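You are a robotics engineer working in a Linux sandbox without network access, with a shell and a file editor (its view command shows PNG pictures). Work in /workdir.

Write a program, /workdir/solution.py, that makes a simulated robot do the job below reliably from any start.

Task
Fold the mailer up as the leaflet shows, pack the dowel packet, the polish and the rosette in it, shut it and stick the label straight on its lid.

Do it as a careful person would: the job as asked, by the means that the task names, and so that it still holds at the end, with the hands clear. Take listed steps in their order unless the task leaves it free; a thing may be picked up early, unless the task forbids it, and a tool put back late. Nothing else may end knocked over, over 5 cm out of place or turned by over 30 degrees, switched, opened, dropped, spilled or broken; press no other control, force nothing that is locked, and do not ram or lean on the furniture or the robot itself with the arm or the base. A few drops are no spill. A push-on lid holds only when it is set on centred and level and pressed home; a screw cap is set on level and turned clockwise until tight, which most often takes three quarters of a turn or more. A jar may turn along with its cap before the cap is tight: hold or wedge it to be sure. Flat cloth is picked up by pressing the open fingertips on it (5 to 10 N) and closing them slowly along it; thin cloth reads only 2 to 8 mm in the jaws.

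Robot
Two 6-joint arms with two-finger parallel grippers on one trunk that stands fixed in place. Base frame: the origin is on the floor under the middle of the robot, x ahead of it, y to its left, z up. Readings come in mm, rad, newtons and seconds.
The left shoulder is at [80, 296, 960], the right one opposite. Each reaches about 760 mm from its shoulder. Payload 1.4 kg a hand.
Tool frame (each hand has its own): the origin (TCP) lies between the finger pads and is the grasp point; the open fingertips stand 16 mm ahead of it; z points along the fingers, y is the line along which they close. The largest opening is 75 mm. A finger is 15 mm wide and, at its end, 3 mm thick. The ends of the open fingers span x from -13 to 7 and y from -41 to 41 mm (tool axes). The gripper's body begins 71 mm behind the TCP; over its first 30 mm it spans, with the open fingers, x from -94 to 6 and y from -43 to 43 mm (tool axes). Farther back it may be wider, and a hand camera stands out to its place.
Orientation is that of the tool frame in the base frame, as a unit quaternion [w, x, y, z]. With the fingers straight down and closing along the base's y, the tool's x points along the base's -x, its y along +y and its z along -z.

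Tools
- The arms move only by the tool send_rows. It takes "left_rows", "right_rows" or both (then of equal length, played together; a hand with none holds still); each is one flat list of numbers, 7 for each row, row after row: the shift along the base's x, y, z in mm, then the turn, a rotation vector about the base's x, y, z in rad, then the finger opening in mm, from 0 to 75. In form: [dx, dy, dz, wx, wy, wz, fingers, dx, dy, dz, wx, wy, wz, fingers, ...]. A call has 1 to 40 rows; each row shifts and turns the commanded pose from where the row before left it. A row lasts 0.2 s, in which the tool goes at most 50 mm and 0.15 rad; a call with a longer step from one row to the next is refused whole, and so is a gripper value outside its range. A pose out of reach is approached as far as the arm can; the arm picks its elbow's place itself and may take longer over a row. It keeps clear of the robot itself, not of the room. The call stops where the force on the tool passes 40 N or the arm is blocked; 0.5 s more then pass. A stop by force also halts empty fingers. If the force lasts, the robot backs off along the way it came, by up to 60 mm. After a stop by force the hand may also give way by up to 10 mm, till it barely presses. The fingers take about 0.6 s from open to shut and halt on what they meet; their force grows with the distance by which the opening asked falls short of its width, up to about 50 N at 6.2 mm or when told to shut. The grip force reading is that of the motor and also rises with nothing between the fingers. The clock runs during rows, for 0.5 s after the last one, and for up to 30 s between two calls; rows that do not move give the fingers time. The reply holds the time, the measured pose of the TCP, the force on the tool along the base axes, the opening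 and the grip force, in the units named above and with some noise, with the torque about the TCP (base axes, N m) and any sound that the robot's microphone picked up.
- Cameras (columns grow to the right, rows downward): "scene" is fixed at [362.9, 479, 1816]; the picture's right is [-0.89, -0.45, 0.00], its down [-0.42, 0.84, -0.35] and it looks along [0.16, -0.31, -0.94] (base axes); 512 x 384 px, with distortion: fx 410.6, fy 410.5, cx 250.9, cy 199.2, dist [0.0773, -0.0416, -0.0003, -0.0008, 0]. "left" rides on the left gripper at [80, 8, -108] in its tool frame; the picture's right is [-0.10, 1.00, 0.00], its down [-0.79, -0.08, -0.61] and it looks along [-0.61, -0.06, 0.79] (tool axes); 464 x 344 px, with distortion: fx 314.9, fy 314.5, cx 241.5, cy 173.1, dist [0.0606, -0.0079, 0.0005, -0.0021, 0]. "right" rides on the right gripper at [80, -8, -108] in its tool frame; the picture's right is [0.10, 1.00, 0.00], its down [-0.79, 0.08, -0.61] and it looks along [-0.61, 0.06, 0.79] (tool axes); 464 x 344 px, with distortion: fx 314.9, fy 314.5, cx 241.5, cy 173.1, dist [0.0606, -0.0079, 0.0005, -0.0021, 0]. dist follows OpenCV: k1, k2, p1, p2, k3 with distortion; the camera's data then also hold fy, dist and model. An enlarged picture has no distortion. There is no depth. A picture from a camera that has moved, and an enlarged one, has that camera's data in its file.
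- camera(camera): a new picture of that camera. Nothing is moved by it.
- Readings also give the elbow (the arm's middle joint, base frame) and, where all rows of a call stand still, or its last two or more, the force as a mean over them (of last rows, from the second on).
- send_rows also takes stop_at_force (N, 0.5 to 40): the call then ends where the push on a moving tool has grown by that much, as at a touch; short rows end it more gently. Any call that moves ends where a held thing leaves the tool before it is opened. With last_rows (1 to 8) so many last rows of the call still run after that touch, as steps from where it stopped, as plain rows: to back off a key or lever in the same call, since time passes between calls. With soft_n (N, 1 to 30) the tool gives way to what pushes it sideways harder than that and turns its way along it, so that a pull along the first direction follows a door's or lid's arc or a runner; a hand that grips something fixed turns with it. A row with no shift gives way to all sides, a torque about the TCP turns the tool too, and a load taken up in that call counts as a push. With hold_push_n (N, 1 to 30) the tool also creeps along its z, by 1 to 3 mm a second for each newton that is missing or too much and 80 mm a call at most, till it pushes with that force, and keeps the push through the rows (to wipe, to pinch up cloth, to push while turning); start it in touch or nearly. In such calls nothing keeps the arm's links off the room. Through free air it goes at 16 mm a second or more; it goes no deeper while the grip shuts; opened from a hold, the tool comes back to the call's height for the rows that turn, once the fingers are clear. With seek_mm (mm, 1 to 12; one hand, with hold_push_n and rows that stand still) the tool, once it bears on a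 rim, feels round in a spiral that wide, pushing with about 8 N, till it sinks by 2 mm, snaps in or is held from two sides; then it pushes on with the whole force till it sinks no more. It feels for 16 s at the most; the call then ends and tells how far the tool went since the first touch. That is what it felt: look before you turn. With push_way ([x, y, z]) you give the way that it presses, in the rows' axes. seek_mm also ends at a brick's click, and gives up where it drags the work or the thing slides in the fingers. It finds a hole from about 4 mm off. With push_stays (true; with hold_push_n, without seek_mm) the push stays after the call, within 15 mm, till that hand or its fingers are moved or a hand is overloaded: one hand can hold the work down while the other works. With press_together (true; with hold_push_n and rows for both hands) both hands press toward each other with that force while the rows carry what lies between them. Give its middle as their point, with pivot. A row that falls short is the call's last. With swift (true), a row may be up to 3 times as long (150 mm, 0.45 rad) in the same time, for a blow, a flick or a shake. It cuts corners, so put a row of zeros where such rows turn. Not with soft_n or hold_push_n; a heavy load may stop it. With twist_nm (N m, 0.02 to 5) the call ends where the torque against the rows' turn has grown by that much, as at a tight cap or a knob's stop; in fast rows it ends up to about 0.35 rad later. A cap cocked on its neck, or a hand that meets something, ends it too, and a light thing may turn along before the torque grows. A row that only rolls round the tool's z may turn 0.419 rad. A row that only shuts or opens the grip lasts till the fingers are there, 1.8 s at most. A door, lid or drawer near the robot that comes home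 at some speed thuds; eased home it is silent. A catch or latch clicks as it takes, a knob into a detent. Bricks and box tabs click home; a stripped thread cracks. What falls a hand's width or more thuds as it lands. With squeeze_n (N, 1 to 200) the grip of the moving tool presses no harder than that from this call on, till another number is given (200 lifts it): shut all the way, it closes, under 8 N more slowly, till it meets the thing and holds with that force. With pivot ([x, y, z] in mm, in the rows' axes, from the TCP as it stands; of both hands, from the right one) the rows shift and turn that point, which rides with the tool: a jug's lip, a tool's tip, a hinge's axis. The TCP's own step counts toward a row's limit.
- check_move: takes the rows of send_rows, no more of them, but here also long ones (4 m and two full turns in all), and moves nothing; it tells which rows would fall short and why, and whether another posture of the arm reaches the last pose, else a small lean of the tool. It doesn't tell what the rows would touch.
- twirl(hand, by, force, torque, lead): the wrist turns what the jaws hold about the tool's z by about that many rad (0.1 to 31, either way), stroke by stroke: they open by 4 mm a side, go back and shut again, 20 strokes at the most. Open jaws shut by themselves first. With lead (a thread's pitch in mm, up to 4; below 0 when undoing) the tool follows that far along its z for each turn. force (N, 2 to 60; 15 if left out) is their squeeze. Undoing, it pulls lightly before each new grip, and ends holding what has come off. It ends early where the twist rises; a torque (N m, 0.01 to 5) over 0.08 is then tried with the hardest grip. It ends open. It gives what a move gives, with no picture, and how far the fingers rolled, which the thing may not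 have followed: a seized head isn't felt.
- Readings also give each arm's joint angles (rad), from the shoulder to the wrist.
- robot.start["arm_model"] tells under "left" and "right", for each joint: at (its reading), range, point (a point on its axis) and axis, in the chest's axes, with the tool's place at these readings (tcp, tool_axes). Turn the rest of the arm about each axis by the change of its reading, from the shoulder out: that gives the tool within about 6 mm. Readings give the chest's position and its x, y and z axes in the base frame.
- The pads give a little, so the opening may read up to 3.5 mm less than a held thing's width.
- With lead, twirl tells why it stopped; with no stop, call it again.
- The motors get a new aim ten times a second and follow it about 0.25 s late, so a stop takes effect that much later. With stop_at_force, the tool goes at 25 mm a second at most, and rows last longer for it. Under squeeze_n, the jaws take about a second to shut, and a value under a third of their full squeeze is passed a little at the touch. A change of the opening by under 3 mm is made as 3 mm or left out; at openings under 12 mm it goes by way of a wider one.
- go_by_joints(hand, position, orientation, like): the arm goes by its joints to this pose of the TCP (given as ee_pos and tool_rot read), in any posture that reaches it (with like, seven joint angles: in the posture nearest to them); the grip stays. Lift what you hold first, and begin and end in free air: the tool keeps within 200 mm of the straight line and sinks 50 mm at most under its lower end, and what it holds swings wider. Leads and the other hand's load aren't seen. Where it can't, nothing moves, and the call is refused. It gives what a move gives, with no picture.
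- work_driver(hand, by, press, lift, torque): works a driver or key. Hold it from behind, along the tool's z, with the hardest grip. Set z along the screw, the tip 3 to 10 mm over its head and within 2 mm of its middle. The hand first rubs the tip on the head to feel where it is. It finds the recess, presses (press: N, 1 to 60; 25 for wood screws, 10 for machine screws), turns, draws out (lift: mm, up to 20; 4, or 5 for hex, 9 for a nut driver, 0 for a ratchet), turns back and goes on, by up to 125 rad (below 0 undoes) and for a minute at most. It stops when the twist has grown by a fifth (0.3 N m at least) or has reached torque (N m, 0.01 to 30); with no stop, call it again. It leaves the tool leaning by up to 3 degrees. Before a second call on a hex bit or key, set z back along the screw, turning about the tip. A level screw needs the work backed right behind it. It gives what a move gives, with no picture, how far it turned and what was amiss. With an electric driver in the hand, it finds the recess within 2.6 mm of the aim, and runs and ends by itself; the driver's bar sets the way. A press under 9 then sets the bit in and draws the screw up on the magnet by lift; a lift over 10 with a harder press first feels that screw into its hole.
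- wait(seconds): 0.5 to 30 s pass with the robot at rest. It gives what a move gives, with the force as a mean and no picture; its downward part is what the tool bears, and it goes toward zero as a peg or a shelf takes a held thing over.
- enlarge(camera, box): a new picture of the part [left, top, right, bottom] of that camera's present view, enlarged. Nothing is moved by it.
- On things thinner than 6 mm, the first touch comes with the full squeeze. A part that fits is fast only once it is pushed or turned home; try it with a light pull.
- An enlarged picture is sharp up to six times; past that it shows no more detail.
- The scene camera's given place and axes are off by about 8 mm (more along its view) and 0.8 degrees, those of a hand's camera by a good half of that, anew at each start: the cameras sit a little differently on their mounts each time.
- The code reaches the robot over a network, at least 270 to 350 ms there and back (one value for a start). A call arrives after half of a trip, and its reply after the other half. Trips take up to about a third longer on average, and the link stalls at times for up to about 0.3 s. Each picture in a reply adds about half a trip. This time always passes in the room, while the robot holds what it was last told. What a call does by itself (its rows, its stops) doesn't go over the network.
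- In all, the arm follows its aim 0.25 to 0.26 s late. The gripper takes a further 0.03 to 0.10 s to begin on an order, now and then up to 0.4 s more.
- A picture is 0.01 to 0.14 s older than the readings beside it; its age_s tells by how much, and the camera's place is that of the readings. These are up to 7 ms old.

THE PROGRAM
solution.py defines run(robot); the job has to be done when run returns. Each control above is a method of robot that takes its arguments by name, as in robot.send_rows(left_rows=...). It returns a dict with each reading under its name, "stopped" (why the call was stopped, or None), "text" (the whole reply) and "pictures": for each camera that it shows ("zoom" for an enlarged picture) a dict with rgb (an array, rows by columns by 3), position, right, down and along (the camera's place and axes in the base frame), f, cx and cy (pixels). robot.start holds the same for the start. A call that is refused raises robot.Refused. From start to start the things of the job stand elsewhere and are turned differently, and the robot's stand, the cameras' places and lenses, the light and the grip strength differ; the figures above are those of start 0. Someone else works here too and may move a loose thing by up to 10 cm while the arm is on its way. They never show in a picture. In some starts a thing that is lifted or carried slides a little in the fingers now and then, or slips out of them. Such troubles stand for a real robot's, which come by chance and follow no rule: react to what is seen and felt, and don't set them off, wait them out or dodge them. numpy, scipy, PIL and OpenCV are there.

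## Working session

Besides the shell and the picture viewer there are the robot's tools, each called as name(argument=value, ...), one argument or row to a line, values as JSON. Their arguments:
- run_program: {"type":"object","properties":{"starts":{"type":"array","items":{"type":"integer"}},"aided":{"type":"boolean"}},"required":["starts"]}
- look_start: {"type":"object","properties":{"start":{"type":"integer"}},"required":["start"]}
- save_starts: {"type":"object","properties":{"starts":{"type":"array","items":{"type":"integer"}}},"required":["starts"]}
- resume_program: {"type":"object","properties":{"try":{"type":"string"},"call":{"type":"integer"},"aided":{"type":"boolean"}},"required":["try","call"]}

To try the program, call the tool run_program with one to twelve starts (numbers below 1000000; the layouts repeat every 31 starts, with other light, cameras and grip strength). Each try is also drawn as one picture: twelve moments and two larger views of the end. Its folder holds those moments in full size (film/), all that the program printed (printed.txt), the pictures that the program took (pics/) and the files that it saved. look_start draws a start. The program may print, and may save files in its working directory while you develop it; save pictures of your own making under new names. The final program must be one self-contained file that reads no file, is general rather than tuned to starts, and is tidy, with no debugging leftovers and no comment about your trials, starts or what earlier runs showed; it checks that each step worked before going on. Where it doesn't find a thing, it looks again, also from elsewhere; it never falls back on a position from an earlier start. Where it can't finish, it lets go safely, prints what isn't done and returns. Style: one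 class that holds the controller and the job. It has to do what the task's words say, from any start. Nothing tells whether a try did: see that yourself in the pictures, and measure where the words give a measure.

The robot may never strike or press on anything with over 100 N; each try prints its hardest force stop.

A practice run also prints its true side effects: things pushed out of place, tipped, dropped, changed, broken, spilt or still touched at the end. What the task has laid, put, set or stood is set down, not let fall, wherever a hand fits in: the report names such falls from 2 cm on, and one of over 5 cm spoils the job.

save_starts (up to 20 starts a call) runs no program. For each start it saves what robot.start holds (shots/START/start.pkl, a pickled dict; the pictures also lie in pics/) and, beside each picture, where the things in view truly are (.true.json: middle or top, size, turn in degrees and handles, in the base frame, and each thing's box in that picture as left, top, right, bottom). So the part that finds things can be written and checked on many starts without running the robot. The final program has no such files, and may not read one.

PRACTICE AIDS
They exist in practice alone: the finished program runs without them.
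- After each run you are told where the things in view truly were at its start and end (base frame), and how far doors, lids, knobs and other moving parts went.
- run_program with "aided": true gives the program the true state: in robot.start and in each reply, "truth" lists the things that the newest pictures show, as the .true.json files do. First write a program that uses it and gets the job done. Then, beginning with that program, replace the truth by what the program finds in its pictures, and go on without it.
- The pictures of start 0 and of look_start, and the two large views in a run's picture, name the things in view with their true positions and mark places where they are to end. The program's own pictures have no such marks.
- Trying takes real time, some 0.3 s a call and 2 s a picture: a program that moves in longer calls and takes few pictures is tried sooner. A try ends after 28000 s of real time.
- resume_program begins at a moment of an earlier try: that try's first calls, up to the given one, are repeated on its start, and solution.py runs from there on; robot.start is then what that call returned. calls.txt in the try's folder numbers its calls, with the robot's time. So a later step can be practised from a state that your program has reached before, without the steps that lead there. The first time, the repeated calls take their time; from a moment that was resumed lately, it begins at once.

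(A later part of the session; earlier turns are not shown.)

View /workdir/runs/098_start36/p0003s.png

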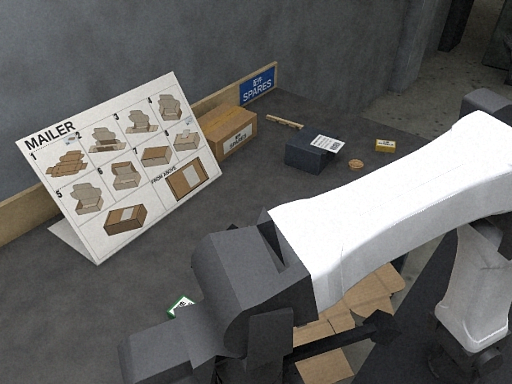

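```bash
cd /workdir/dev; cat src/40_find.py; cat wrap.py
```

```text
    # ---------------------------------------------------------------- finding things

    def tints(self, pic):
        """How much lighter, redder and yellower than the table each pixel is."""
        tone = np.log(cv2.GaussianBlur(pic["rgb"].astype(np.float32), (0, 0), 0.7) + 12)
        zone = GRID[::4, ::4]
        zone = zone[(np.abs(zone[..., 0] - max(self.edge, 330) - 170) < 160) & (np.abs(zone[..., 1] - 100) < 500)]
        uv, sights = project(zone, pic), unit(zone - pic["at"])
        u, v = uv[(sample(pic["hidden"], uv, 1) == 0) & (sights @ pic["R"][:, 2] > 0.3) & (sights[:, 2] < -0.3)].astype(int).T
        tones = tone[v, u] if len(u) > 20 else tone[pic["hidden"] == 0]
        r, g, b = np.moveaxis(tone - np.median(tones[tones.mean(1) <= np.percentile(tones.mean(1), 60)], 0), -1, 0)
        return (r + g + b) / 3, r - g, g - b

    def find_blank(self, pic, yaws=range(-180, 180, 4)):
        """The mailer's place, by its shape among all that is coloured like card."""
        _, red, yellow = self.tints(pic)
        card = np.clip(np.minimum(red / 0.08, yellow / 0.12), 0, 1) - 0.5
        view = sample(card * (pic["hidden"] == 0), project(GRID, pic)).astype(np.float32)
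        points, best = card_points(self.angles) - BALANCE, (-1, None)
        sight = (MIDDLE if self.place is None else box_frame(self.place)[1]) - pic["at"]
        for yaw in yaws:
            shape, turned = np.zeros((161, 161), np.uint8), points @ turn(Z, yaw).T
            shape[tuple(np.round(80 + (turned - np.outer(turned[:, 2], sight / sight[2]))[:, :2] / CELL).astype(int).T)] = 1
            shape = cv2.morphologyEx(shape, cv2.MORPH_CLOSE, disc(2))
            kernel = 2.5 * shape - 1.5 * cv2.dilate(shape, disc(5))
            scores = cv2.filter2D(view, -1, kernel / np.abs(kernel).sum(), borderType=cv2.BORDER_CONSTANT)
            if scores.max() > best[0]:
                middle = GRID.reshape(-1, 3)[scores.argmax()] - turn(Z, yaw) @ BALANCE
                best = scores.max(), vec(middle[0], middle[1], yaw)
        return best[1] if best[0] > 0.2 else None

    def card_mask(self, pic):
        M, origin = box_frame(self.place)
        mask = np.zeros(pic["hidden"].shape, np.uint8)
        for name, (R, t) in panel_frames(self.angles).items():
            points = (PANELS[name]["rim"] @ R.T + t) @ M.T + origin
            points = points[(points - pic["at"]) @ pic["R"][:, 2] > 30]
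            if len(points) > 2:
                cv2.fillConvexPoly(mask, hull(project(points, pic)).astype(np.int32), 1)
        return cv2.dilate(mask, disc(int(8 * pic["f"] / np.linalg.norm(origin - pic["at"])) + 1))

    def find_table(self, pic):
        """The table's front edge and its right end: the first long straight steps out from the blank."""
        light, red, yellow = self.tints(pic)
        plain = (np.hypot(red, yellow) < 0.2) & (pic["hidden"] == 0) & (cv2.dilate(self.card_mask(pic), disc(3)) == 0)
        view = sample(np.where(plain, light, np.nan), project(GRID, pic), np.nan)

        def first_step(rows, start):
            steps = np.abs(rows[:-3] - rows[3:])[:start]
            shares = (steps > 0.1).sum(1) / np.maximum(np.isfinite(steps).sum(1), 30)
            found = np.flatnonzero(shares > 0.46)
            low = max(found[-1] - 4, 0) if len(found) else 0
            return low + np.argmax(np.nansum(np.minimum(steps[low:low + 6], 0.5), 1)) + 1.5

        M, origin = box_frame(self.place)
        nearest = (card_points(self.angles) @ M[0]).min() + origin[0]
        front = first_step(view[:, 110:320], int((nearest + 96 - GRID[0, 0, 0]) / CELL))
        end = first_step(view[int(front) + 5:int(front) + 130].T, 100)
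        self.edge, self.end = GRID[0, 0, :2] + CELL * vec(front, end)

    def find_label(self, pic, height=FEEDER[2]):
        """The label's middle and the heading of its free end, where the barcode is; None if it is not in view."""
        light, red, yellow = self.tints(pic)
        paper = (light > 0.55) & (np.hypot(red, yellow) < 0.2) & (pic["hidden"] == 0)
        best = (12, None)
        for contour in blobs(paper):
            outline = on_plane(contour, pic, TABLE + height)[:, :2]
            corner = np.median(outline, 0) - 80
            sheet = filled((320, 320), np.clip(2 * (outline - corner), -9, 329)).astype(np.uint8)
            sheet = cv2.morphologyEx(sheet, cv2.MORPH_OPEN, disc(16))
            if not sheet.any():
                continue
            points = hull(np.argwhere(sheet)[:, ::-1] / 2 + corner)
            middle, size, yaw = cv2.minAreaRect(points)
            misfit = np.linalg.norm(np.sort(size) - LABEL) + 50 * (1 - cv2.contourArea(points) / (np.prod(size) + 1))
            if misfit < best[0] and middle[0] > self.edge - 30:
                best = misfit, (vec(*middle, TABLE + height), yaw + 90 * (size[0] < size[1]))
        if best[1] is None:
            return None
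        middle, yaw = best[1]
        strip = block(26 * X, (20, 36, 0))[:, :2]
        ends = [sample(light, project(np.c_[strip, 0 * strip[:, 0]] @ turn(Z, a).T + middle, pic)).mean()
                for a in (yaw, yaw + 180)]
        return middle, wrap(yaw + 180 * np.argmin(ends))

    def held_label(self, hand, side):
        """How far the held label's far edge lies ahead and to the left of the fingertips, and how far it is turned."""
        tip = self.pose(hand)[0]
        axes = box_frame(self.place)[0] @ tool_axes(vec(0, side * cos(43), -sin(43)), -side * X)
        pic = self.zoom(tip + 30 * axes[:, 2], 330)
        light, red, yellow = self.tints(pic)
        for contour in blobs((light > 0.55) & (np.hypot(red, yellow) < 0.2)):
            sights, eye = rays(contour * 1.0, pic) @ axes, (pic["at"] - tip) @ axes
            _, left, ahead = (eye - sights * eye[0] / sights[:, :1]).T
            far = ahead > ahead.max() - 12
            middle = (left[far].max() + left[far].min()) / 2
            if abs(np.ptp(left[far]) - LABEL[0]) < 5 and abs(middle) < 25 and abs(ahead.max() - OVERHANG) < 18:
                edge = far & (np.abs(left - middle) < 24)
                slope, reach = np.polyfit(left[edge] - middle, ahead[edge], 1)
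                skew = np.degrees(np.arctan(slope))
                self.note("held label", reach, middle, skew, np.ptp(left[far]))
                return *(turn(Z, skew) @ vec(reach, middle, 0))[:2], skew
        return OVERHANG, 0.0, 0.0

    def find_things(self, pic):
        """The things to pack that lie on the table in this picture, by their colours and outlines."""
        light, red, yellow = self.tints(pic)
        free = (pic["hidden"] == 0) & (self.card_mask(pic) == 0)
        found = {}
        for contour in blobs(((red + yellow > 0.16) | (light > 0.55)) & free):
            seen, inside = hull(contour), filled(light.shape, contour)
            middle = on_plane(np.argwhere(filled(light.shape, seen)).mean(0)[::-1], pic, TABLE + 9.5)
            coloured = inside & (red + yellow > 0.16)
            if not (self.edge < middle[0] < 850 and middle[1] > self.end and coloured.sum() > 0.3 * inside.sum()):
                continue
            hue = np.degrees(np.arctan2(yellow[coloured].mean(), red[coloured].mean()))
            white = (inside & (light > 0.8) & (red + yellow < 0.35)).sum() / inside.sum()
            name = "polish" if hue < 25 else "dowel packet" if hue > 66 or white > 0.15 else "rosette"
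            for yaw in range(0, 180, 3) if THINGS[name][1] else [0]:
                points = block(middle, THINGS[name], yaw)
                model = hull(project(points, pic))
                shared = cv2.intersectConvexConvex(seen, model)[0]
                match = shared / (cv2.contourArea(seen) + cv2.contourArea(model) - shared)
                if match > found.get(name, {}).get("match", 0.6):
                    found[name] = dict(match=match, middle=middle, yaw=yaw, points=points, hue=hue, white=white)
        return found

    def find_clutter(self, pic):
        """Points over all else that stands on the table; what is large may be as tall as its outline allows."""
        light, red, yellow = self.tints(pic)
        known = self.card_mask(pic) | pic["hidden"]
        for points in [thing["points"] for thing in self.things.values()] + [self.feeder] * (len(self.feeder) > 0):
            known |= cv2.dilate(filled(known.shape, hull(project(points, pic))).astype(np.uint8), disc(3))
        mask = (((np.hypot(red, yellow) > 0.15) | (light > 0.5)) & (known == 0)).astype(np.uint8)
        mask = cv2.morphologyEx(cv2.morphologyEx(mask, cv2.MORPH_CLOSE, disc(2)), cv2.MORPH_OPEN, disc(1))
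        view = (sample(mask, project(GRID, pic)) > 0) & (GRID[..., 0] > self.edge + 12) & (GRID[..., 1] > self.end + 12)
        points = [np.zeros((0, 3))]
        for contour in blobs(view):
            column = GRID[::3, ::3][cv2.dilate(filled(view.shape, contour).astype(np.uint8), disc(1))[::3, ::3] > 0]
            points += [column + 10 * Z, column + 25 * Z]
            for z in range(40, 400, 15) if len(column) > 80 else ():
                column = column[sample(cv2.dilate(mask, disc(3)), project(column + z * Z, pic), 1) > 0]
                points.append(column + z * Z)
        self.clutter = np.concatenate(points)
        self.map_room()

    def note_label(self, found):
        if found:
            middle, yaw = self.label = found
            self.feeder = np.r_[block(middle - 43 * turn(Z, yaw) @ X, FEEDER, yaw),
                                block(middle, (*LABEL[::-1], 0), yaw) + FEEDER[2] * Z]
            self.map_room()
import pickle,json,sys,os,time,traceback,glob,subprocess
from job import *
del run
def fmt(x):
    if isinstance(x,(np.ndarray,float,np.floating)): return np.round(x,1).tolist()
    return x
LOC={'mailer':(0,0),'mailer back wall':(0,78.2),'mailer front wall':(0,-77.8),'mailer lid':(0,154.4)}
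for s_,n_ in((1,'right'),(-1,'left')):
    for k_,v_ in{'back ear':(112,76.7),'front ear':(112.2,-76.6),'inner wall':(178.8,0),'outer wall':(120,0),'wall top':(149.8,0),'lid wing':(101,155.4)}.items():LOC[f'mailer {n_} {k_}']=(s_*v_[0],v_[1])
def truepose(T):
    T=[t for t in T if t['name'] in LOC and t['centre'][2]<743]
    a=np.array([complex(*LOC[t['name']]) for t in T]);b=np.array([complex(*t['centre'][:2]) for t in T])
    z=((b-b.mean())*np.conj(a-a.mean())).sum();z/=abs(z);o=b.mean()-z*a.mean();return vec(o.real,o.imag,np.degrees(np.angle(z)))
STD={'time','chest position','chest axes'}|{h+'_'+k for h in SIDES for k in('ee_pos','tool_rot','wrist_force','moment','gripper_width','grip_force','joint angles','elbow')}
def short(n): return ''.join(w[0] for w in n.split())
def pname(t): return t['name'][7:].replace('lid wing','wing').replace('lid tuck','tuck').replace('tuck flap','tuck')
def upgrade(s):
    for k,v in dict(away=['right','left'],corrected={h:0*Z for h in SIDES},best=dict(s.angles),tries=Counter(),clicks=0,packed={},carried={}).items(): s.__dict__.setdefault(k,v)
class Dev(MailerJob):
    def __init__(s,robot,resume=None):
        f=open('log.txt','w')
        if resume:
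            s.__dict__.update(pickle.load(open(glob.glob(f'/workdir/runs/{resume[0]}*/st_{resume[1]}.pkl')[0],'rb')));s.robot=robot
            if s.feeder is None: s.feeder=np.zeros((0,3))
            s.map_room();upgrade(s)
            if 'friction' not in s.__dict__: s.friction={h:FRICTION.copy() for h in SIDES};s.doubt={h:np.diag(DOUBT**2) for h in SIDES}
        else:
            s.n=0;s.truth={};s.fresh=[];super().__init__(robot);s.upd(robot.start)
        s.f=f;s.keep=True
    def upd(s,r):
        if r.get('truth'): s.fresh=[t['name'] for t in r['truth']]
        for t in r.get('truth') or []: s.truth[t['name']]=t
    def say(s,*a): print(f'[{s.n}]',*map(fmt,a),file=s.f,flush=True)
    note=say
    def mark(s,name=''):
        pickle.dump({k:v for k,v in s.__dict__.items() if k not in('robot','f','room','quorum')},open(f'st_{s.n}.pkl','wb'));s.say('MARK',name,'t',s.now['time'])
    def call(s,name,**k):
        if s.now['time']>getattr(s,'cap',1e9): raise TimeoutError('cap')
        if s.n%10==0 and len(glob.glob('/workdir/dev/dead/*'))>=getattr(s,'quorum',lambda t:99)(s.now['time']): raise TimeoutError('quorum')
        before={h:s.joints(h) for h in SIDES};r=super().call(name,**k);s.n+=1;s.upd(r)
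        if name=='send_rows' and getattr(s,'verbose',0):
            for h in SIDES:
                if h+'_rows' in k:
                    D=lambda a:' '.join(f'{v:5.2f}' for v in np.degrees(a));q=s.joints(h);M,o=box_frame(s.place)
                    s.say(h[0],len(k[h+'_rows'])//7,'dq',D(q-before[h]),'| lag',D(s.command[h]-q),'| e',D(s.aim[h]-s.links(h)),'| w',D(s.friction[h]),(s.pose(h)[0]-s.goal(h)[0])@M)
        if r.get('stopped'): s.say('STOPPED',r['stopped'])
        for l in r['text'].split('\n'):
            if name=='send_rows' and l.split(':')[0] not in STD and 'joints allow' not in l and 'mean force' not in l and 'stops so far' not in l and 'stopped in' not in l: s.say('TEXT',l[:300])
        return r
    def force(s,h): return np.array(s.now[h+"_wrist_force"],float)
    def look(s,hand=None,box=None):
        pic=super().look(hand,box)
        if s.keep:
            name=f"p{s.n:04d}{(hand or 's')[0]}"
            cv2.imwrite(name+'.png',pic['rgb'][:,:,::-1])
            d={k:v for k,v in pic.items() if k not in('rgb','warmth','light','hidden')}
            d.update(hidden=cv2.imencode('.png',pic['hidden'])[1],truth={n:s.truth[n] for n in s.fresh},place=s.place,angles=dict(s.angles),poses={h:(*s.pose(h),s.width(h),s.links(h)) for h in SIDES})
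            pickle.dump(d,open(name+'.pic','wb'))
        return pic
    def tang(s):
        return ' '.join(short(pname(t))+'='+str(int(t['now'])) for t in s.truth.values() if t.get('now') and t['name'] in s.fresh)
    def take_truth(s):
        for t in s.truth.values():
            if 'now' in t and pname(t) in s.angles and t['name'] in s.fresh: s.angles[pname(t)]=float(t['now'])
    def st(s,h,tag=''):
        p,R=s.pose(h);g,G=s.goal(h);M,o=box_frame(s.place)
        s.say(tag,h[0],'tipM',(p-o)@M,'err',(p-g)@M,'rerr',np.degrees(np.linalg.norm(log(R@G.T))),'F',s.force(h)@M,'g',s.width(h))
    def tq(s,h,tag=''):
        q=s.joints(h);p,R,pts,ax=s.forward(h,q);J=np.vstack([cross(ax,p-pts).T/1000,ax.T]);t=-J.T@np.r_[s.force(h),s.now[h+'_moment']];lag=s.command[h]-q
        s.say(tag,h[0],'lag',np.degrees(lag),'tq',np.round(t,2).tolist(),'K',(t/lag).round().tolist(),'F',s.force(h))
    def W(s,p,R=None,g=None,F=None):
        M,o=box_frame(s.place)
        return (None if p is None else o+M@vec(*p),None if R is None else M@R,g,None if F is None else M@vec(*F))
    def snap(s,name='',p=(0,0,20),w=420):
        pic=s.zoom(s.W(p)[0],w);t=s.truth.get('mailer inside');s.say(name,s.tang(),'| in',t and (t.get('top'),t['yaw']));return pic
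    def spy(s,h):
        pic=s.look(h);tip=s.pose(h)[0];M=box_frame(s.place)[0]
        fit=max((s.fit_edges([pic],(16,10,6,3,2),(6,4),start=dict(place=s.place+M@vec(d,0,0),angles=s.angles)) for d in(-16,0,16)),key=lambda f:f['hit'].sum())
        eye,R=fit['cameras'][0];A=R@pic['R'].T@s.pose(h)[1];c=eye+R@((tip-pic['at'])@pic['R']);low=-np.sign(A[2,1])*(s.width(h)/2+1.5)*A[:,1]
        s.say('spy',c+low,'yaw',wrap(heading(A[:,1]),180),fit['hit'].sum(),len(fit['hit']))
    def closeup(s,h):
        if getattr(s,'peeking',1): s.look(h,(170,110,310,215))
    def where(s,e): return [f.name for f in traceback.extract_tb(e.__traceback__)][1:]
    def go_on(s,first,last=99,cap=1e9,most=9):
        s.cap=s.now['time']+cap;s.most=most
        try:
            for name,step in list(s.steps().items())[first:last]:
                s.persist(step);s.mark('STEP '+name)
            s.park(*SIDES)
        except Exception:
            s.say(traceback.format_exc());open(f'/workdir/dev/dead/{os.getpid()}_{time.time()}','w')
            try: s.cap=1e9;s.quorum=lambda t:99;s.look()
            except Exception: pass
    def begin(s,name):
        super().begin(name)
        if name in getattr(s,'stop_before',()): raise TimeoutError('stop before '+name)
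        if s.tries[name]>getattr(s,'most',9): raise TimeoutError('tries '+name)
        s.watching=name in getattr(s,'watched',())
    def watch(s):
        if getattr(s,'watching',0): s.peek('')
    def peek(s,tag='peek'):
        if getattr(s,'peeking',1): s.snap(tag,w=520,p=(0,30,30))
    def check(s,*outcomes):
        t=time.process_time();s.inspect(*outcomes);s.say('seen',s.place,' '.join(f'{short(n)}={a:.0f}' for n,a in s.angles.items() if abs(a)>.5),'| true',s.tang(),s.tplace(),round(time.process_time()-t,1))
    def tplace(s):
        t=s.truth.get('mailer inside');m=s.truth.get('mailer');return t and (t.get('top') or t.get('centre'),t['yaw']),m and (m['centre'],m['yaw'])
def loadpic(f):
    d=pickle.load(open(f[:-4]+'.pic','rb'));d['rgb']=cv2.imread(f[:-4]+'.png')[:,:,::-1].copy();d['hidden']=cv2.imdecode(d['hidden'],0)
    rgb=cv2.GaussianBlur(d['rgb'].astype(np.float32),(0,0),.7);d['warmth']=1.25*rgb[...,0]-rgb[...,2];d['light']=100*np.log(rgb.mean(2)+20)
    return d
def loadstate(run,n):
    s=Dev.__new__(Dev);s.__dict__.update(pickle.load(open(glob.glob(f'/workdir/runs/{run}*/st_{n}.pkl')[0],'rb')));s.f=sys.stdout;upgrade(s);s.map_room();return s
```

```bash
cd /workdir/dev; cat src/20_arm.py
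```

```text
class MailerJob:
    """The controller of both arms, and the job."""

    def __init__(self, robot):
        self.robot = robot
        self.now = robot.start
        self.lens = robot.start["pictures"]
        self.rng = np.random.default_rng(0)
        self.chain, self.mount, self.fix, self.apex = {}, {}, {}, {}
        self.aim, self.command, self.friction, self.doubt, self.way, self.grip = {}, {}, {}, {}, {}, {}
        self.scene_fix, self.corrected = np.zeros(6), {hand: 0 * Z for hand in SIDES}
        self.sightings, self.away = [], list(SIDES)
        self.place, self.angles = None, dict.fromkeys(NAMES[1:], 0.0)
        self.best, self.tries, self.clicks = dict(self.angles), Counter(), 0
        self.edge, self.end, self.clutter, self.things = 0.0, -1000.0, np.zeros((0, 3)), {}
        self.label, self.feeder, self.packed, self.carried = None, np.zeros((0, 3)), {}, {}
        self.map_room()
        for hand in SIDES:
            self.chain[hand] = self.read_chain(robot.start["arm_model"][hand])
            self.fix[hand] = np.zeros(len(ARM_ERRORS))
            self.chain[hand]["zero"] += self.chain[hand]["at"] - self.solve(hand, *self.true_pose(
                hand, self.chain[hand]["at"])[:2])[0]
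            self.fix[hand] = ARM_USUAL.copy()
            self.aim[hand], self.command[hand] = self.joints(hand), self.joints(hand)
            self.friction[hand], self.doubt[hand], self.way[hand] = FRICTION.copy(), np.diag(DOUBT ** 2), np.zeros(6)
            self.grip[hand] = 75.0
            p, R = self.forward(hand, self.aim[hand])[:2]
            self.mount[hand] = R.T @ (self.lens[hand]["position"] - p), R.T @ camera_axes(self.lens[hand])

    # ---------------------------------------------------------------- kinematics

    def read_chain(self, model):
        lift = vec(*self.now["chest position"]).round(-1)
        axes, points = unit(np.array(model["axis"], float)[JOINTS]), np.array(model["point"])[JOINTS] + lift
        u, _, vt = np.linalg.svd(np.array(model["tool_axes"], float).T)
        tcp, wrist = np.array(model["tcp"]) + lift, points[4] + axes[4] * dot(points[5] - points[4], axes[4])
        foot = vec(*points[0, :2], points[1, 2])
        return dict(at=np.array(model["at"])[JOINTS], range=np.array(model["range"])[JOINTS], point=points, axis=axes,
                    tcp=tcp, R=u @ vt, foot=foot, hand=(tcp - wrist) @ u @ vt + TIP, zero=np.zeros(6),
                    sign=np.where([1, 0, 0, 0, 1, 1], -np.sign(axes[0, 2]), 1),
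                    bones=np.linalg.norm(np.diff([foot, *points[1:4], wrist], axis=0), axis=1))

    def forward(self, hand, q):
        """TCP pose by the motors' model, with the joints' points and axes."""
        c = self.chain[hand]
        R, t, points, axes = np.eye(3), np.zeros(3), [], []
        for point, axis, angle in zip(c["point"], c["axis"], q - c["at"]):
            points.append(R @ point + t)
            axes.append(R @ axis)
            R = R @ exp(axis * angle)
            t = points[-1] - R @ point
        return R @ c["tcp"] + t, R @ c["R"], np.array(points), np.array(axes)

    def true_pose(self, hand, q, fix=None):
        """Fingertip pose with the calibration applied, and its Jacobian."""
        fix = self.fix[hand] if fix is None else fix
        p, R, points, axes = self.forward(hand, q + fix[:6])
        sag = fix[18:21] * levers(p, R, points, axes) / 100
        move = sag @ cross(axes[1:4], p - points[1:4]) + fix[21:25] @ unit(np.diff(points[:5], axis=0))
        tilt = exp(fix[9:12])
        R = tilt @ exp(sag @ axes[1:4]) @ R
        tip = tilt @ (p + move - MIDDLE) + MIDDLE + fix[6:9] + R @ TIP
        return tip, R, np.vstack([cross(axes, p + R @ TIP - points).T, axes.T])

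    def solve(self, hand, tips, Rs):
        """Rough joint angles for many poses at once, and how far they keep from the joints' limits."""
        c, fix = self.chain[hand], self.fix[hand]
        tilt, (offset, upper, fore, knuckle) = exp(fix[9:12]), c["bones"] + fix[21:25]
        Rs = tilt.T @ Rs
        w = (tips - MIDDLE - fix[6:9]) @ tilt + MIDDLE - Rs @ c["hand"] - c["foot"]
        out = unit(w * [1, 1, 0])
        side, z = cross(Z, out), Rs[..., 2]
        pitch = np.arctan2(dot(z, out), z[..., 2]) % (2 * np.pi)
        r, h = dot(w, out) - offset - knuckle * np.sin(pitch), w[..., 2] - knuckle * np.cos(pitch)
        bend = np.arccos(np.clip((r * r + h * h - upper ** 2 - fore ** 2) / (2 * upper * fore), -1, 1))
        lean = np.arctan2(r, h) - np.arctan2(fore * np.sin(bend), upper + fore * np.cos(bend))
        q = np.stack([-np.arctan2(out[..., 1], out[..., 0]), lean, bend, pitch - lean - bend,
                      np.arcsin(np.clip(dot(z, side), -1, 1)),
                      np.arctan2(-dot(Rs[..., 0], side), dot(Rs[..., 1], side))], -1)
        q = q * c["sign"] + c["zero"] - fix[:6]
        low, high = c["range"].T
        return q, np.minimum(np.minimum(q - low, high - q).min(-1), bend - 0.3)

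    def balls(self, hand, q, opening):
        """Centres of the balls that cover an arm, for many joint angles at once."""
        c, fix = self.chain[hand], self.fix[hand]
        a = np.moveaxis((q + fix[:6] - c["zero"]) * c["sign"], -1, 0)[..., None]
        out = X * np.cos(a[0]) - Y * np.sin(a[0])
        side = cross(Z, out)
        bones = c["bones"] + fix[21:25]
        points = [c["foot"] + bones[0] * out]
        for length, pitch in zip(bones[1:], np.cumsum(a[1:4], 0)):
            along = out * np.sin(pitch) + Z * np.cos(pitch)
            points.append(points[-1] + length * along)
        z, y = along * np.cos(a[4]) + side * np.sin(a[4]), side * np.cos(a[4]) - along * np.sin(a[4])
        y = y * np.cos(a[5]) + cross(y, z) * np.sin(a[5])
        local = HAND[:, :3] + c["hand"] + np.multiply.outer(opening, HAND[:, 3])[..., None] * Y / 2
        links = [points[i] + u * (points[i + 1] - points[i]) + off * cross(along, side) for i, u, off, _ in ARM]
        centres = np.concatenate([points[3][..., None, :] + local @ np.stack([cross(y, z), y, z], -2),
                                  np.stack(links, -2)], -2)
        return (centres - MIDDLE) @ exp(fix[9:12]).T + MIDDLE + fix[6:9]

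    def inverse(self, hand, tip, R, q=None):
        """Joint angles for a true fingertip pose."""
        weight = vec(1, 1, 1, 120, 120, 120)
        low, high = self.chain[hand]["range"].T + [[0.03], [-0.03]]
        low[2] += 0.25
        q = np.clip(self.solve(hand, tip, R)[0] if q is None else q, low, high)
        for _ in range(30):
            p1, R1, J = self.true_pose(hand, q)
            e = np.r_[tip - p1, log(R @ R1.T)] * weight
            if np.linalg.norm(e) < 0.05:
                break
            J = J * weight[:, None]
            step = np.linalg.solve(J.T @ J + 10 * np.eye(6), J.T @ e)
            q = np.clip(q + step * min(1.0, 0.4 / np.abs(step).max()), low, high)
        if np.linalg.norm(e) > 5:
            raise Failure(f"the {hand} hand cannot reach {np.round(tip)}")
        return q

    def joints(self, hand):
        """The motors' angles, steadied with the reading of the TCP."""
        q = np.array(self.now[hand + "_joint angles"], float)[JOINTS]
        p, _, points, axes = self.forward(hand, q)
        J = cross(axes, p - points).T
        return q + J.T @ np.linalg.solve(J @ J.T + 200 ** 2 * np.eye(3), self.now[hand + "_ee_pos"] - p)

    def links(self, hand):
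        return self.joints(hand) - PLAY * self.way[hand]

    def pose(self, hand):
        return self.true_pose(hand, self.links(hand))[:2]

    def goal(self, hand):
        return self.true_pose(hand, self.aim[hand])[:2]

    def width(self, hand):
        return self.now[hand + "_gripper_width"]

    # ---------------------------------------------------------------- motion

    def call(self, name, **args):
        try:
            reply = getattr(self.robot, name)(**args)
        except self.robot.Refused as refusal:
            self.aim = {hand: self.links(hand) for hand in SIDES}
            raise Failure(f"the robot refused a call ({refusal})") from None
        if "left_ee_pos" in reply:
            self.now = reply
            self.clicks += "click" in reply["text"]
        return reply

    def play(self, hand, plan, **options):
        """Send a list of (commanded joint angles, opening); tells whether the hand got to its end."""
        for first in range(0, len(plan), 40):
            commands, openings = zip((self.command[hand], None), *plan[first:first + 40])
            poses = [self.forward(hand, command)[:2] for command in commands]
            rows = [float(value) for (p0, R0), (p1, R1), opening in zip(poses, poses[1:], openings[1:])
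                    for value in (*(p1 - p0), *log(R1 @ R0.T), opening)]
            reply = self.call("send_rows", **{hand + "_rows": rows}, **options)
            self.command[hand], self.grip[hand] = commands[-1], openings[-1]
            if reply["stopped"]:
                # A stop makes both arms slack, so one that was pressing has to press again.
                other = OTHER[hand]
                command, aim = self.command[other], self.aim[other]
                self.resync(hand)
                self.resync(other)
                if np.abs(command - aim).max() > 0.07:
                    self.aim[other] = aim
                    self.play(other, [(q, self.grip[other]) for q in np.linspace(self.command[other], command, 10)[1:]])
                return False
            if short := re.search(r"out of reach.*?row (\d+).*?short by ([\d.]+) mm", reply["text"]):
                row = int(short[1])
                share = min(float(short[2]) / (np.linalg.norm(poses[row][0] - poses[row - 1][0]) + 0.1), 1)
                self.resync(hand)
                self.command[hand] = commands[row] + (commands[row - 1] - commands[row]) * share
                return False
        return True

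    def resync(self, hand):
        self.command[hand], self.aim[hand] = self.joints(hand), self.links(hand)
        self.doubt[hand][:6, :6] += np.diag((4 * DOUBT[:6]) ** 2)

    def burden(self, hand, q):
        """How the joints' friction scales with the weight that they bear in a posture."""
        return np.r_[1, (0.05, 0.6, 0.85) + np.abs(levers(*self.forward(hand, q))) / (400, 700, 330), 1, 1]

    def track(self, hand, path):
        """Commands that take the joints along (angles, opening, force), ahead of their friction, and ease out."""
        plan, last, at = [], self.command[hand], self.links(hand)
        lead = np.clip((last - at) / (self.friction[hand] * self.burden(hand, at) + PLAY), -1, 1)
        for q, grip, force in path:
            friction, moves = self.friction[hand] * self.burden(hand, q), np.abs(q - at) > DEADBAND
            self.way[hand] = np.where(moves, np.sign(q - at), self.way[hand])
            lead, at = np.where(moves, self.way[hand], lead), np.where(moves, q, at)
            steps = [at + lead * (friction + PLAY)]
            if force is not None:
                J = self.true_pose(hand, q)[2][:3]
                give = J.T @ force / STIFFNESS
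                give += np.where(np.abs(q - self.aim[hand]) > 4e-4, lead, np.tanh(give / 0.005)) * (friction + PLAY)
                steps = [q + give * MOST_LAG / max(np.linalg.norm(J @ give), MOST_LAG)]
            if not plan and np.abs(steps[0] - q + self.aim[hand] - last).max() > 0.01:
                steps.insert(0, steps[0] - q + self.aim[hand])
            for step in steps:
                (p0, R0), (p1, R1) = self.forward(hand, last)[:2], self.forward(hand, step)[:2]
                n = int(max(np.linalg.norm(p1 - p0) / 46, np.linalg.norm(log(R1 @ R0.T)) / 0.135)) + 1
                plan += [(last + (step - last) * (i + 1) / n, grip) for i in range(n)]
                last = step
            self.aim[hand] = q
        before = plan[-2][0] if len(plan) > 1 else self.command[hand]
        return plan[:-1] + [(before + share * (last - before), plan[-1][1]) for share in (0.55, 0.85, 1, 1)]

    def learn_friction(self, hand, before, most=np.inf):
        """After a move through free air, the joints' lags show their friction and where the command truly stands.

        If the hand ends more than so many mm off its goal, it is the command that is in doubt."""
        if np.linalg.norm(self.pose(hand)[0] - self.goal(hand)[0]) > most:
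            self.doubt[hand][:6, :6] += np.diag((10 * DOUBT[:6]) ** 2)
        q, way = self.joints(hand), self.way[hand]
        burden, inverse = way * self.burden(hand, q), np.linalg.inv(self.true_pose(hand, q)[2])
        surplus = self.command[hand] - q - burden * self.friction[hand]
        k = (np.abs(q - before) > 0.002) | (way * surplus > 0)
        H, P = np.c_[inverse, np.diag(burden)][k], self.doubt[hand] + np.diag(DRIFT ** 2)
        noise = inverse[k] * (DOUBT[:6] / 3) ** 2 @ inverse[k].T + 0.0025 ** 2 * np.eye(k.sum())
        gain = P @ H.T @ np.linalg.inv(H @ P @ H.T + noise)
        change = gain @ surplus[k]
        self.command[hand], self.doubt[hand] = self.command[hand] - inverse @ change[:6], P - gain @ H @ P
        self.friction[hand] = np.clip(self.friction[hand] + change[6:], 0.4 * FRICTION, 2 * FRICTION)

    def trace(self, hand, stops, step):
        """Joint path along straight lines through stops of (tip, axes, opening, force); None keeps a value."""
        q, grip, path = self.aim[hand], self.grip[hand], []
        p0, R0 = self.goal(hand)
        for stop in stops:
            p1, R1, opening, force = (*stop, None, None, None)[:4]
            p1, R1 = p0 if p1 is None else p1, R0 if R1 is None else R1
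            start, grip = grip, grip if opening is None else float(opening)
            spin = log(R1 @ R0.T)
            n = int(max(np.linalg.norm(p1 - p0) / step, np.linalg.norm(spin) / min(0.12, step / 100),
                        abs(grip - start) / (2 * step))) + 1
            for u in (np.arange(n) + 1) / n:
                q = self.inverse(hand, p0 + (p1 - p0) * u, exp(spin * u) @ R0, q)
                path.append((q, start + (grip - start) * u, force))
            p0, R0 = p1, R1
        return path

    def move(self, hand, *stops, step=15.0, exact=None, rest=0, **options):
        """Go through some stops; tells whether nothing stopped the hand."""
        before, error, plan = self.joints(hand), self.error(hand), self.track(hand, self.trace(hand, stops, step))
        free = self.play(hand, plan + plan[-1:] * (1 if exact else rest), **options)
        return free and (not exact or self.error(hand) < error + 11 and self.settle(hand, before, exact))

    def error(self, hand):
        (p, R), (goal, axes) = self.pose(hand), self.goal(hand)
        return np.linalg.norm(np.r_[p - goal, 50 * log(R @ axes.T)])

    def settle(self, hand, before, exact):
        """Correct a move till the tips are within so many mm of their goal; if they are held up, take that back."""
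        friction, doubt, shift = self.friction[hand], self.doubt[hand].copy(), 0
        for again in (True, True, True, False):
            command = self.command[hand]
            self.learn_friction(hand, before)
            before, shift = self.joints(hand), shift + command - self.command[hand]
            if self.error(hand) < (exact if again else exact + 3):
                return True
            if not again:
                self.friction[hand], self.doubt[hand], self.command[hand] = friction, doubt, self.command[hand] + shift
            if not self.play(hand, self.track(hand, [(self.aim[hand], self.grip[hand], None)])):
                break
        self.note("NOT SETTLED", hand, self.error(hand))
        return False

    def map_room(self, without=None):
        """Work out how far each place over the table is from all that stands on it, but for the mailer."""
        groups = [thing["points"] for name, thing in self.things.items() if name != without]
        index = np.round((np.concatenate([self.clutter, self.feeder, *groups]) - GRID[0, 0]) / (2 * CELL)).astype(int)
        free = np.ones((*GRID[::2, ::2].shape[:2], 64), bool)
        free[tuple(index[((index >= 0) & (index < free.shape)).all(1)].T)] = free[-1, -1, -1] = False
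        self.room = 2 * CELL * distance_transform_edt(free).astype(np.float32) - 2

    def clearance(self, points, stand=STAND[0]):
        """How far points are from the robot's stand and from the things on the table."""
        x, y, z = np.moveaxis(points, -1, 0)
        plate = np.hypot(np.maximum(x - stand, 0), np.maximum(z - 865, 0))
        feet = np.hypot(np.maximum(np.hypot(x - 60, np.abs(y) - 300) - 76, 0), np.maximum(z - 985, 0))
        index = np.moveaxis(points - GRID[0, 0], -1, 0) / (2 * CELL)
        return np.min([plate, feet, map_coordinates(self.room, index, order=1, mode="nearest")], 0)

    def gaps(self, balls, card=None, place=None, other=None, touch=0.0):
        """Each ball's distance from the table, the card, the robot's body, the other things and the other arm."""
        gap = np.hypot(np.maximum(balls[..., 2] - TABLE, 0), np.maximum(self.edge - balls[..., 0], 0))
        if card is not None:
            M, origin = box_frame(place)
            gap = np.minimum(gap, card.query((balls - origin) @ M, distance_upper_bound=100)[0] - CARD / 2)
        gap += touch
        gap[..., :UPPER_ARM] = np.minimum(gap[..., :UPPER_ARM], self.clearance(balls[..., :UPPER_ARM, :]))
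        if other is not None:
            gap = np.minimum(gap, (cdist(balls.reshape(-1, 3), other) - RADII).min(1).reshape(gap.shape))
        return gap - RADII

    def surroundings(self, hand):
        other = self.balls(OTHER[hand], self.links(OTHER[hand]), self.width(OTHER[hand]))
        card = None if self.place is None else cKDTree(card_points(self.angles))
        return card, self.place, other

    def free_route(self, hand, goal, opening, load, wanted):
        """Postures that lead to a goal round whatever is in the way: two trees grow toward each other."""
        start, around = self.aim[hand], self.surroundings(hand)
        low, high = self.chain[hand]["range"].T + [[0.1], [-0.1]]
        low[2] += 0.45

        def spare(q):
            return self.gaps(self.balls(hand, q, opening), *around) - load * (np.arange(len(RADII)) < 2)

        def advance(a, b):
            q = line(a, b, 0.035)
            needs = [np.minimum(gap + 40 * np.abs(q - end).max(1)[:, None], margin) for end, gap in ends]
            blocked = (spare(q) < np.minimum(*needs)).any(1)
            return np.r_[[a], q][blocked.argmax() * 3 // 4] if blocked.any() else b

        def backed(q, scatter):
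            _, R, J = self.true_pose(hand, q)
            shift = self.rng.random(2) @ [Z, -R[:, 2]] + self.rng.normal(0, 0.25, 3)
            return q + scatter * np.clip(np.linalg.solve(J, np.r_[70 * shift, self.rng.normal(0, 0.06, 3)]), -0.6, 0.6)

        ends, trees = [(end, spare(end) - 1.5) for end in (start, goal)], ([[start]], [[goal]])
        for i in range(900):
            margin = np.interp(i, (100, 500), (wanted, 11))
            if i % 4 < 2:
                tree = trees[1 - i % 2]
                target = backed(tree[self.rng.integers(len(tree))][-1], min(i, 1))
            else:
                target = start + (goal - start) * self.rng.random() + self.rng.normal((0, -0.4, 0, 0.25, 0, 0), 0.3)
            target, halves = np.clip(target, low, high), []
            for tree in trees[::1 if i % 2 else -1]:
                route = min(tree, key=lambda route: np.abs(route[-1] - target).sum())
                halves.append(route + [advance(route[-1], target)])
                target = halves[-1][-1]
                if np.abs(target - route[-1]).max() > 0.02:
                    tree.append(halves[-1])
            if np.array_equal(halves[0][-1], halves[1][-1]):
                route, short = (halves[0] + halves[1][-2::-1])[::1 if i % 2 else -1], [start]
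                while len(route) > 1:
                    skip = next((n for n in range(len(route) - 1, 1, -1) if advance(route[0], route[n]) is route[n]), 1)
                    route = route[skip:]
                    short.append(route[0])
                return short
        raise Failure(f"the {hand} arm finds no free way")

    def travel(self, hand, goal, opening=None, load=0.0):
        """Go by the joints through free air; a load reaches that far round the fingertips."""
        opening = self.grip[hand] if opening is None else opening
        for margin in (25, 45, 60):
            route = self.free_route(hand, goal, opening, load, margin)
            self.away = [other for other in self.away if other != hand] + [hand]
            path = [(q, opening, None) for a, b in zip(route, route[1:]) for q in line(a, b, 0.075)]
            plan, before = self.track(hand, path), self.joints(hand)
            empty = self.width(hand) < self.grip[hand] + 3
            if self.play(hand, plan + plan[-1:], **dict(squeeze_n=200) if empty else {}):
                return self.learn_friction(hand, before, 25)
        raise Failure(f"the {hand} arm met something on its way")

    def go(self, hand, tip, R, opening=None, load=0.0):
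        self.travel(hand, self.inverse(hand, tip, R), opening, load)

    def park(self, *hands):
        """Take these hands aside, the one that moved last first."""
        for hand in [hand for hand in self.away[::-1] if hand in hands]:
            out = vec(0.45, -0.9 * SIDES[hand], 0)
            aside = self.chain[hand]["foot"] + 270 * out, turn(Z, heading(out)) @ DOWN
            try:
                self.go(hand, *aside)
            except Failure:
                tip, R = self.pose(hand)
                self.move(hand, (tip + 35 * (Z - R[:, 2]),), step=8)
                self.go(hand, *aside)
            self.away.remove(hand)
            self.fix[hand][6:9] -= self.corrected[hand]
            self.corrected[hand] = 0 * Z
```

```bash
cd /workdir/dev; cat mont.py; cat > /tmp/m.py <<'E'
import cv2,numpy as np
ims=[cv2.imread(f'/workdir/runs/098_start{n}/'+f) for n,f in((36,'pics/000_scene.png'),(41,'pics/000_scene.png'),(37,'pics/000_scene.png'),(36,'p0003s.png'),(41,'p0003s.png'),(37,'p0003s.png'))]
ims=[cv2.resize(i,(512,384)) for i in ims]
cv2.imwrite('/workdir/pics/a.png',np.vstack([np.hstack(ims[:3]),np.hstack(ims[3:])]))
E
python3 /tmp/m.py; ls /workdir/shots | tr '\n' ' '
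```

```text
import sys,cv2,numpy as np,glob,os
# mont.py run pattern cols width
d=sorted(glob.glob('/workdir/runs/*'))[-1] if sys.argv[1]=='-' else glob.glob(f'/workdir/runs/{sys.argv[1]}*')[0]
fs=[f for p in sys.argv[2].split(',') for f in sorted(glob.glob(d+'/'+p+'.png'))];n=int(sys.argv[3]);w=int(sys.argv[4])
ims=[]
for f in fs:
    i=cv2.resize(cv2.imread(f),(w,w*3//4),interpolation=cv2.INTER_AREA if w<464 else cv2.INTER_CUBIC)
    i=(255*(i/255.)**.75).astype(np.uint8)
    cv2.putText(i,os.path.basename(f)[:-4],(3,14),0,.5,(0,255,255),1);ims.append(i)
while len(ims)%n: ims.append(ims[0]*0)
cv2.imwrite('/workdir/pics/a.png',np.vstack([np.hstack(ims[i:i+n]) for i in range(0,len(ims),n)]))
print(d,len(fs))
0 1 10 11 12 13 14 15 16 17 18 19 2 20 21 22 23 24 25 26 27 28 29 3 30 4 5 6 7 8 9 
```

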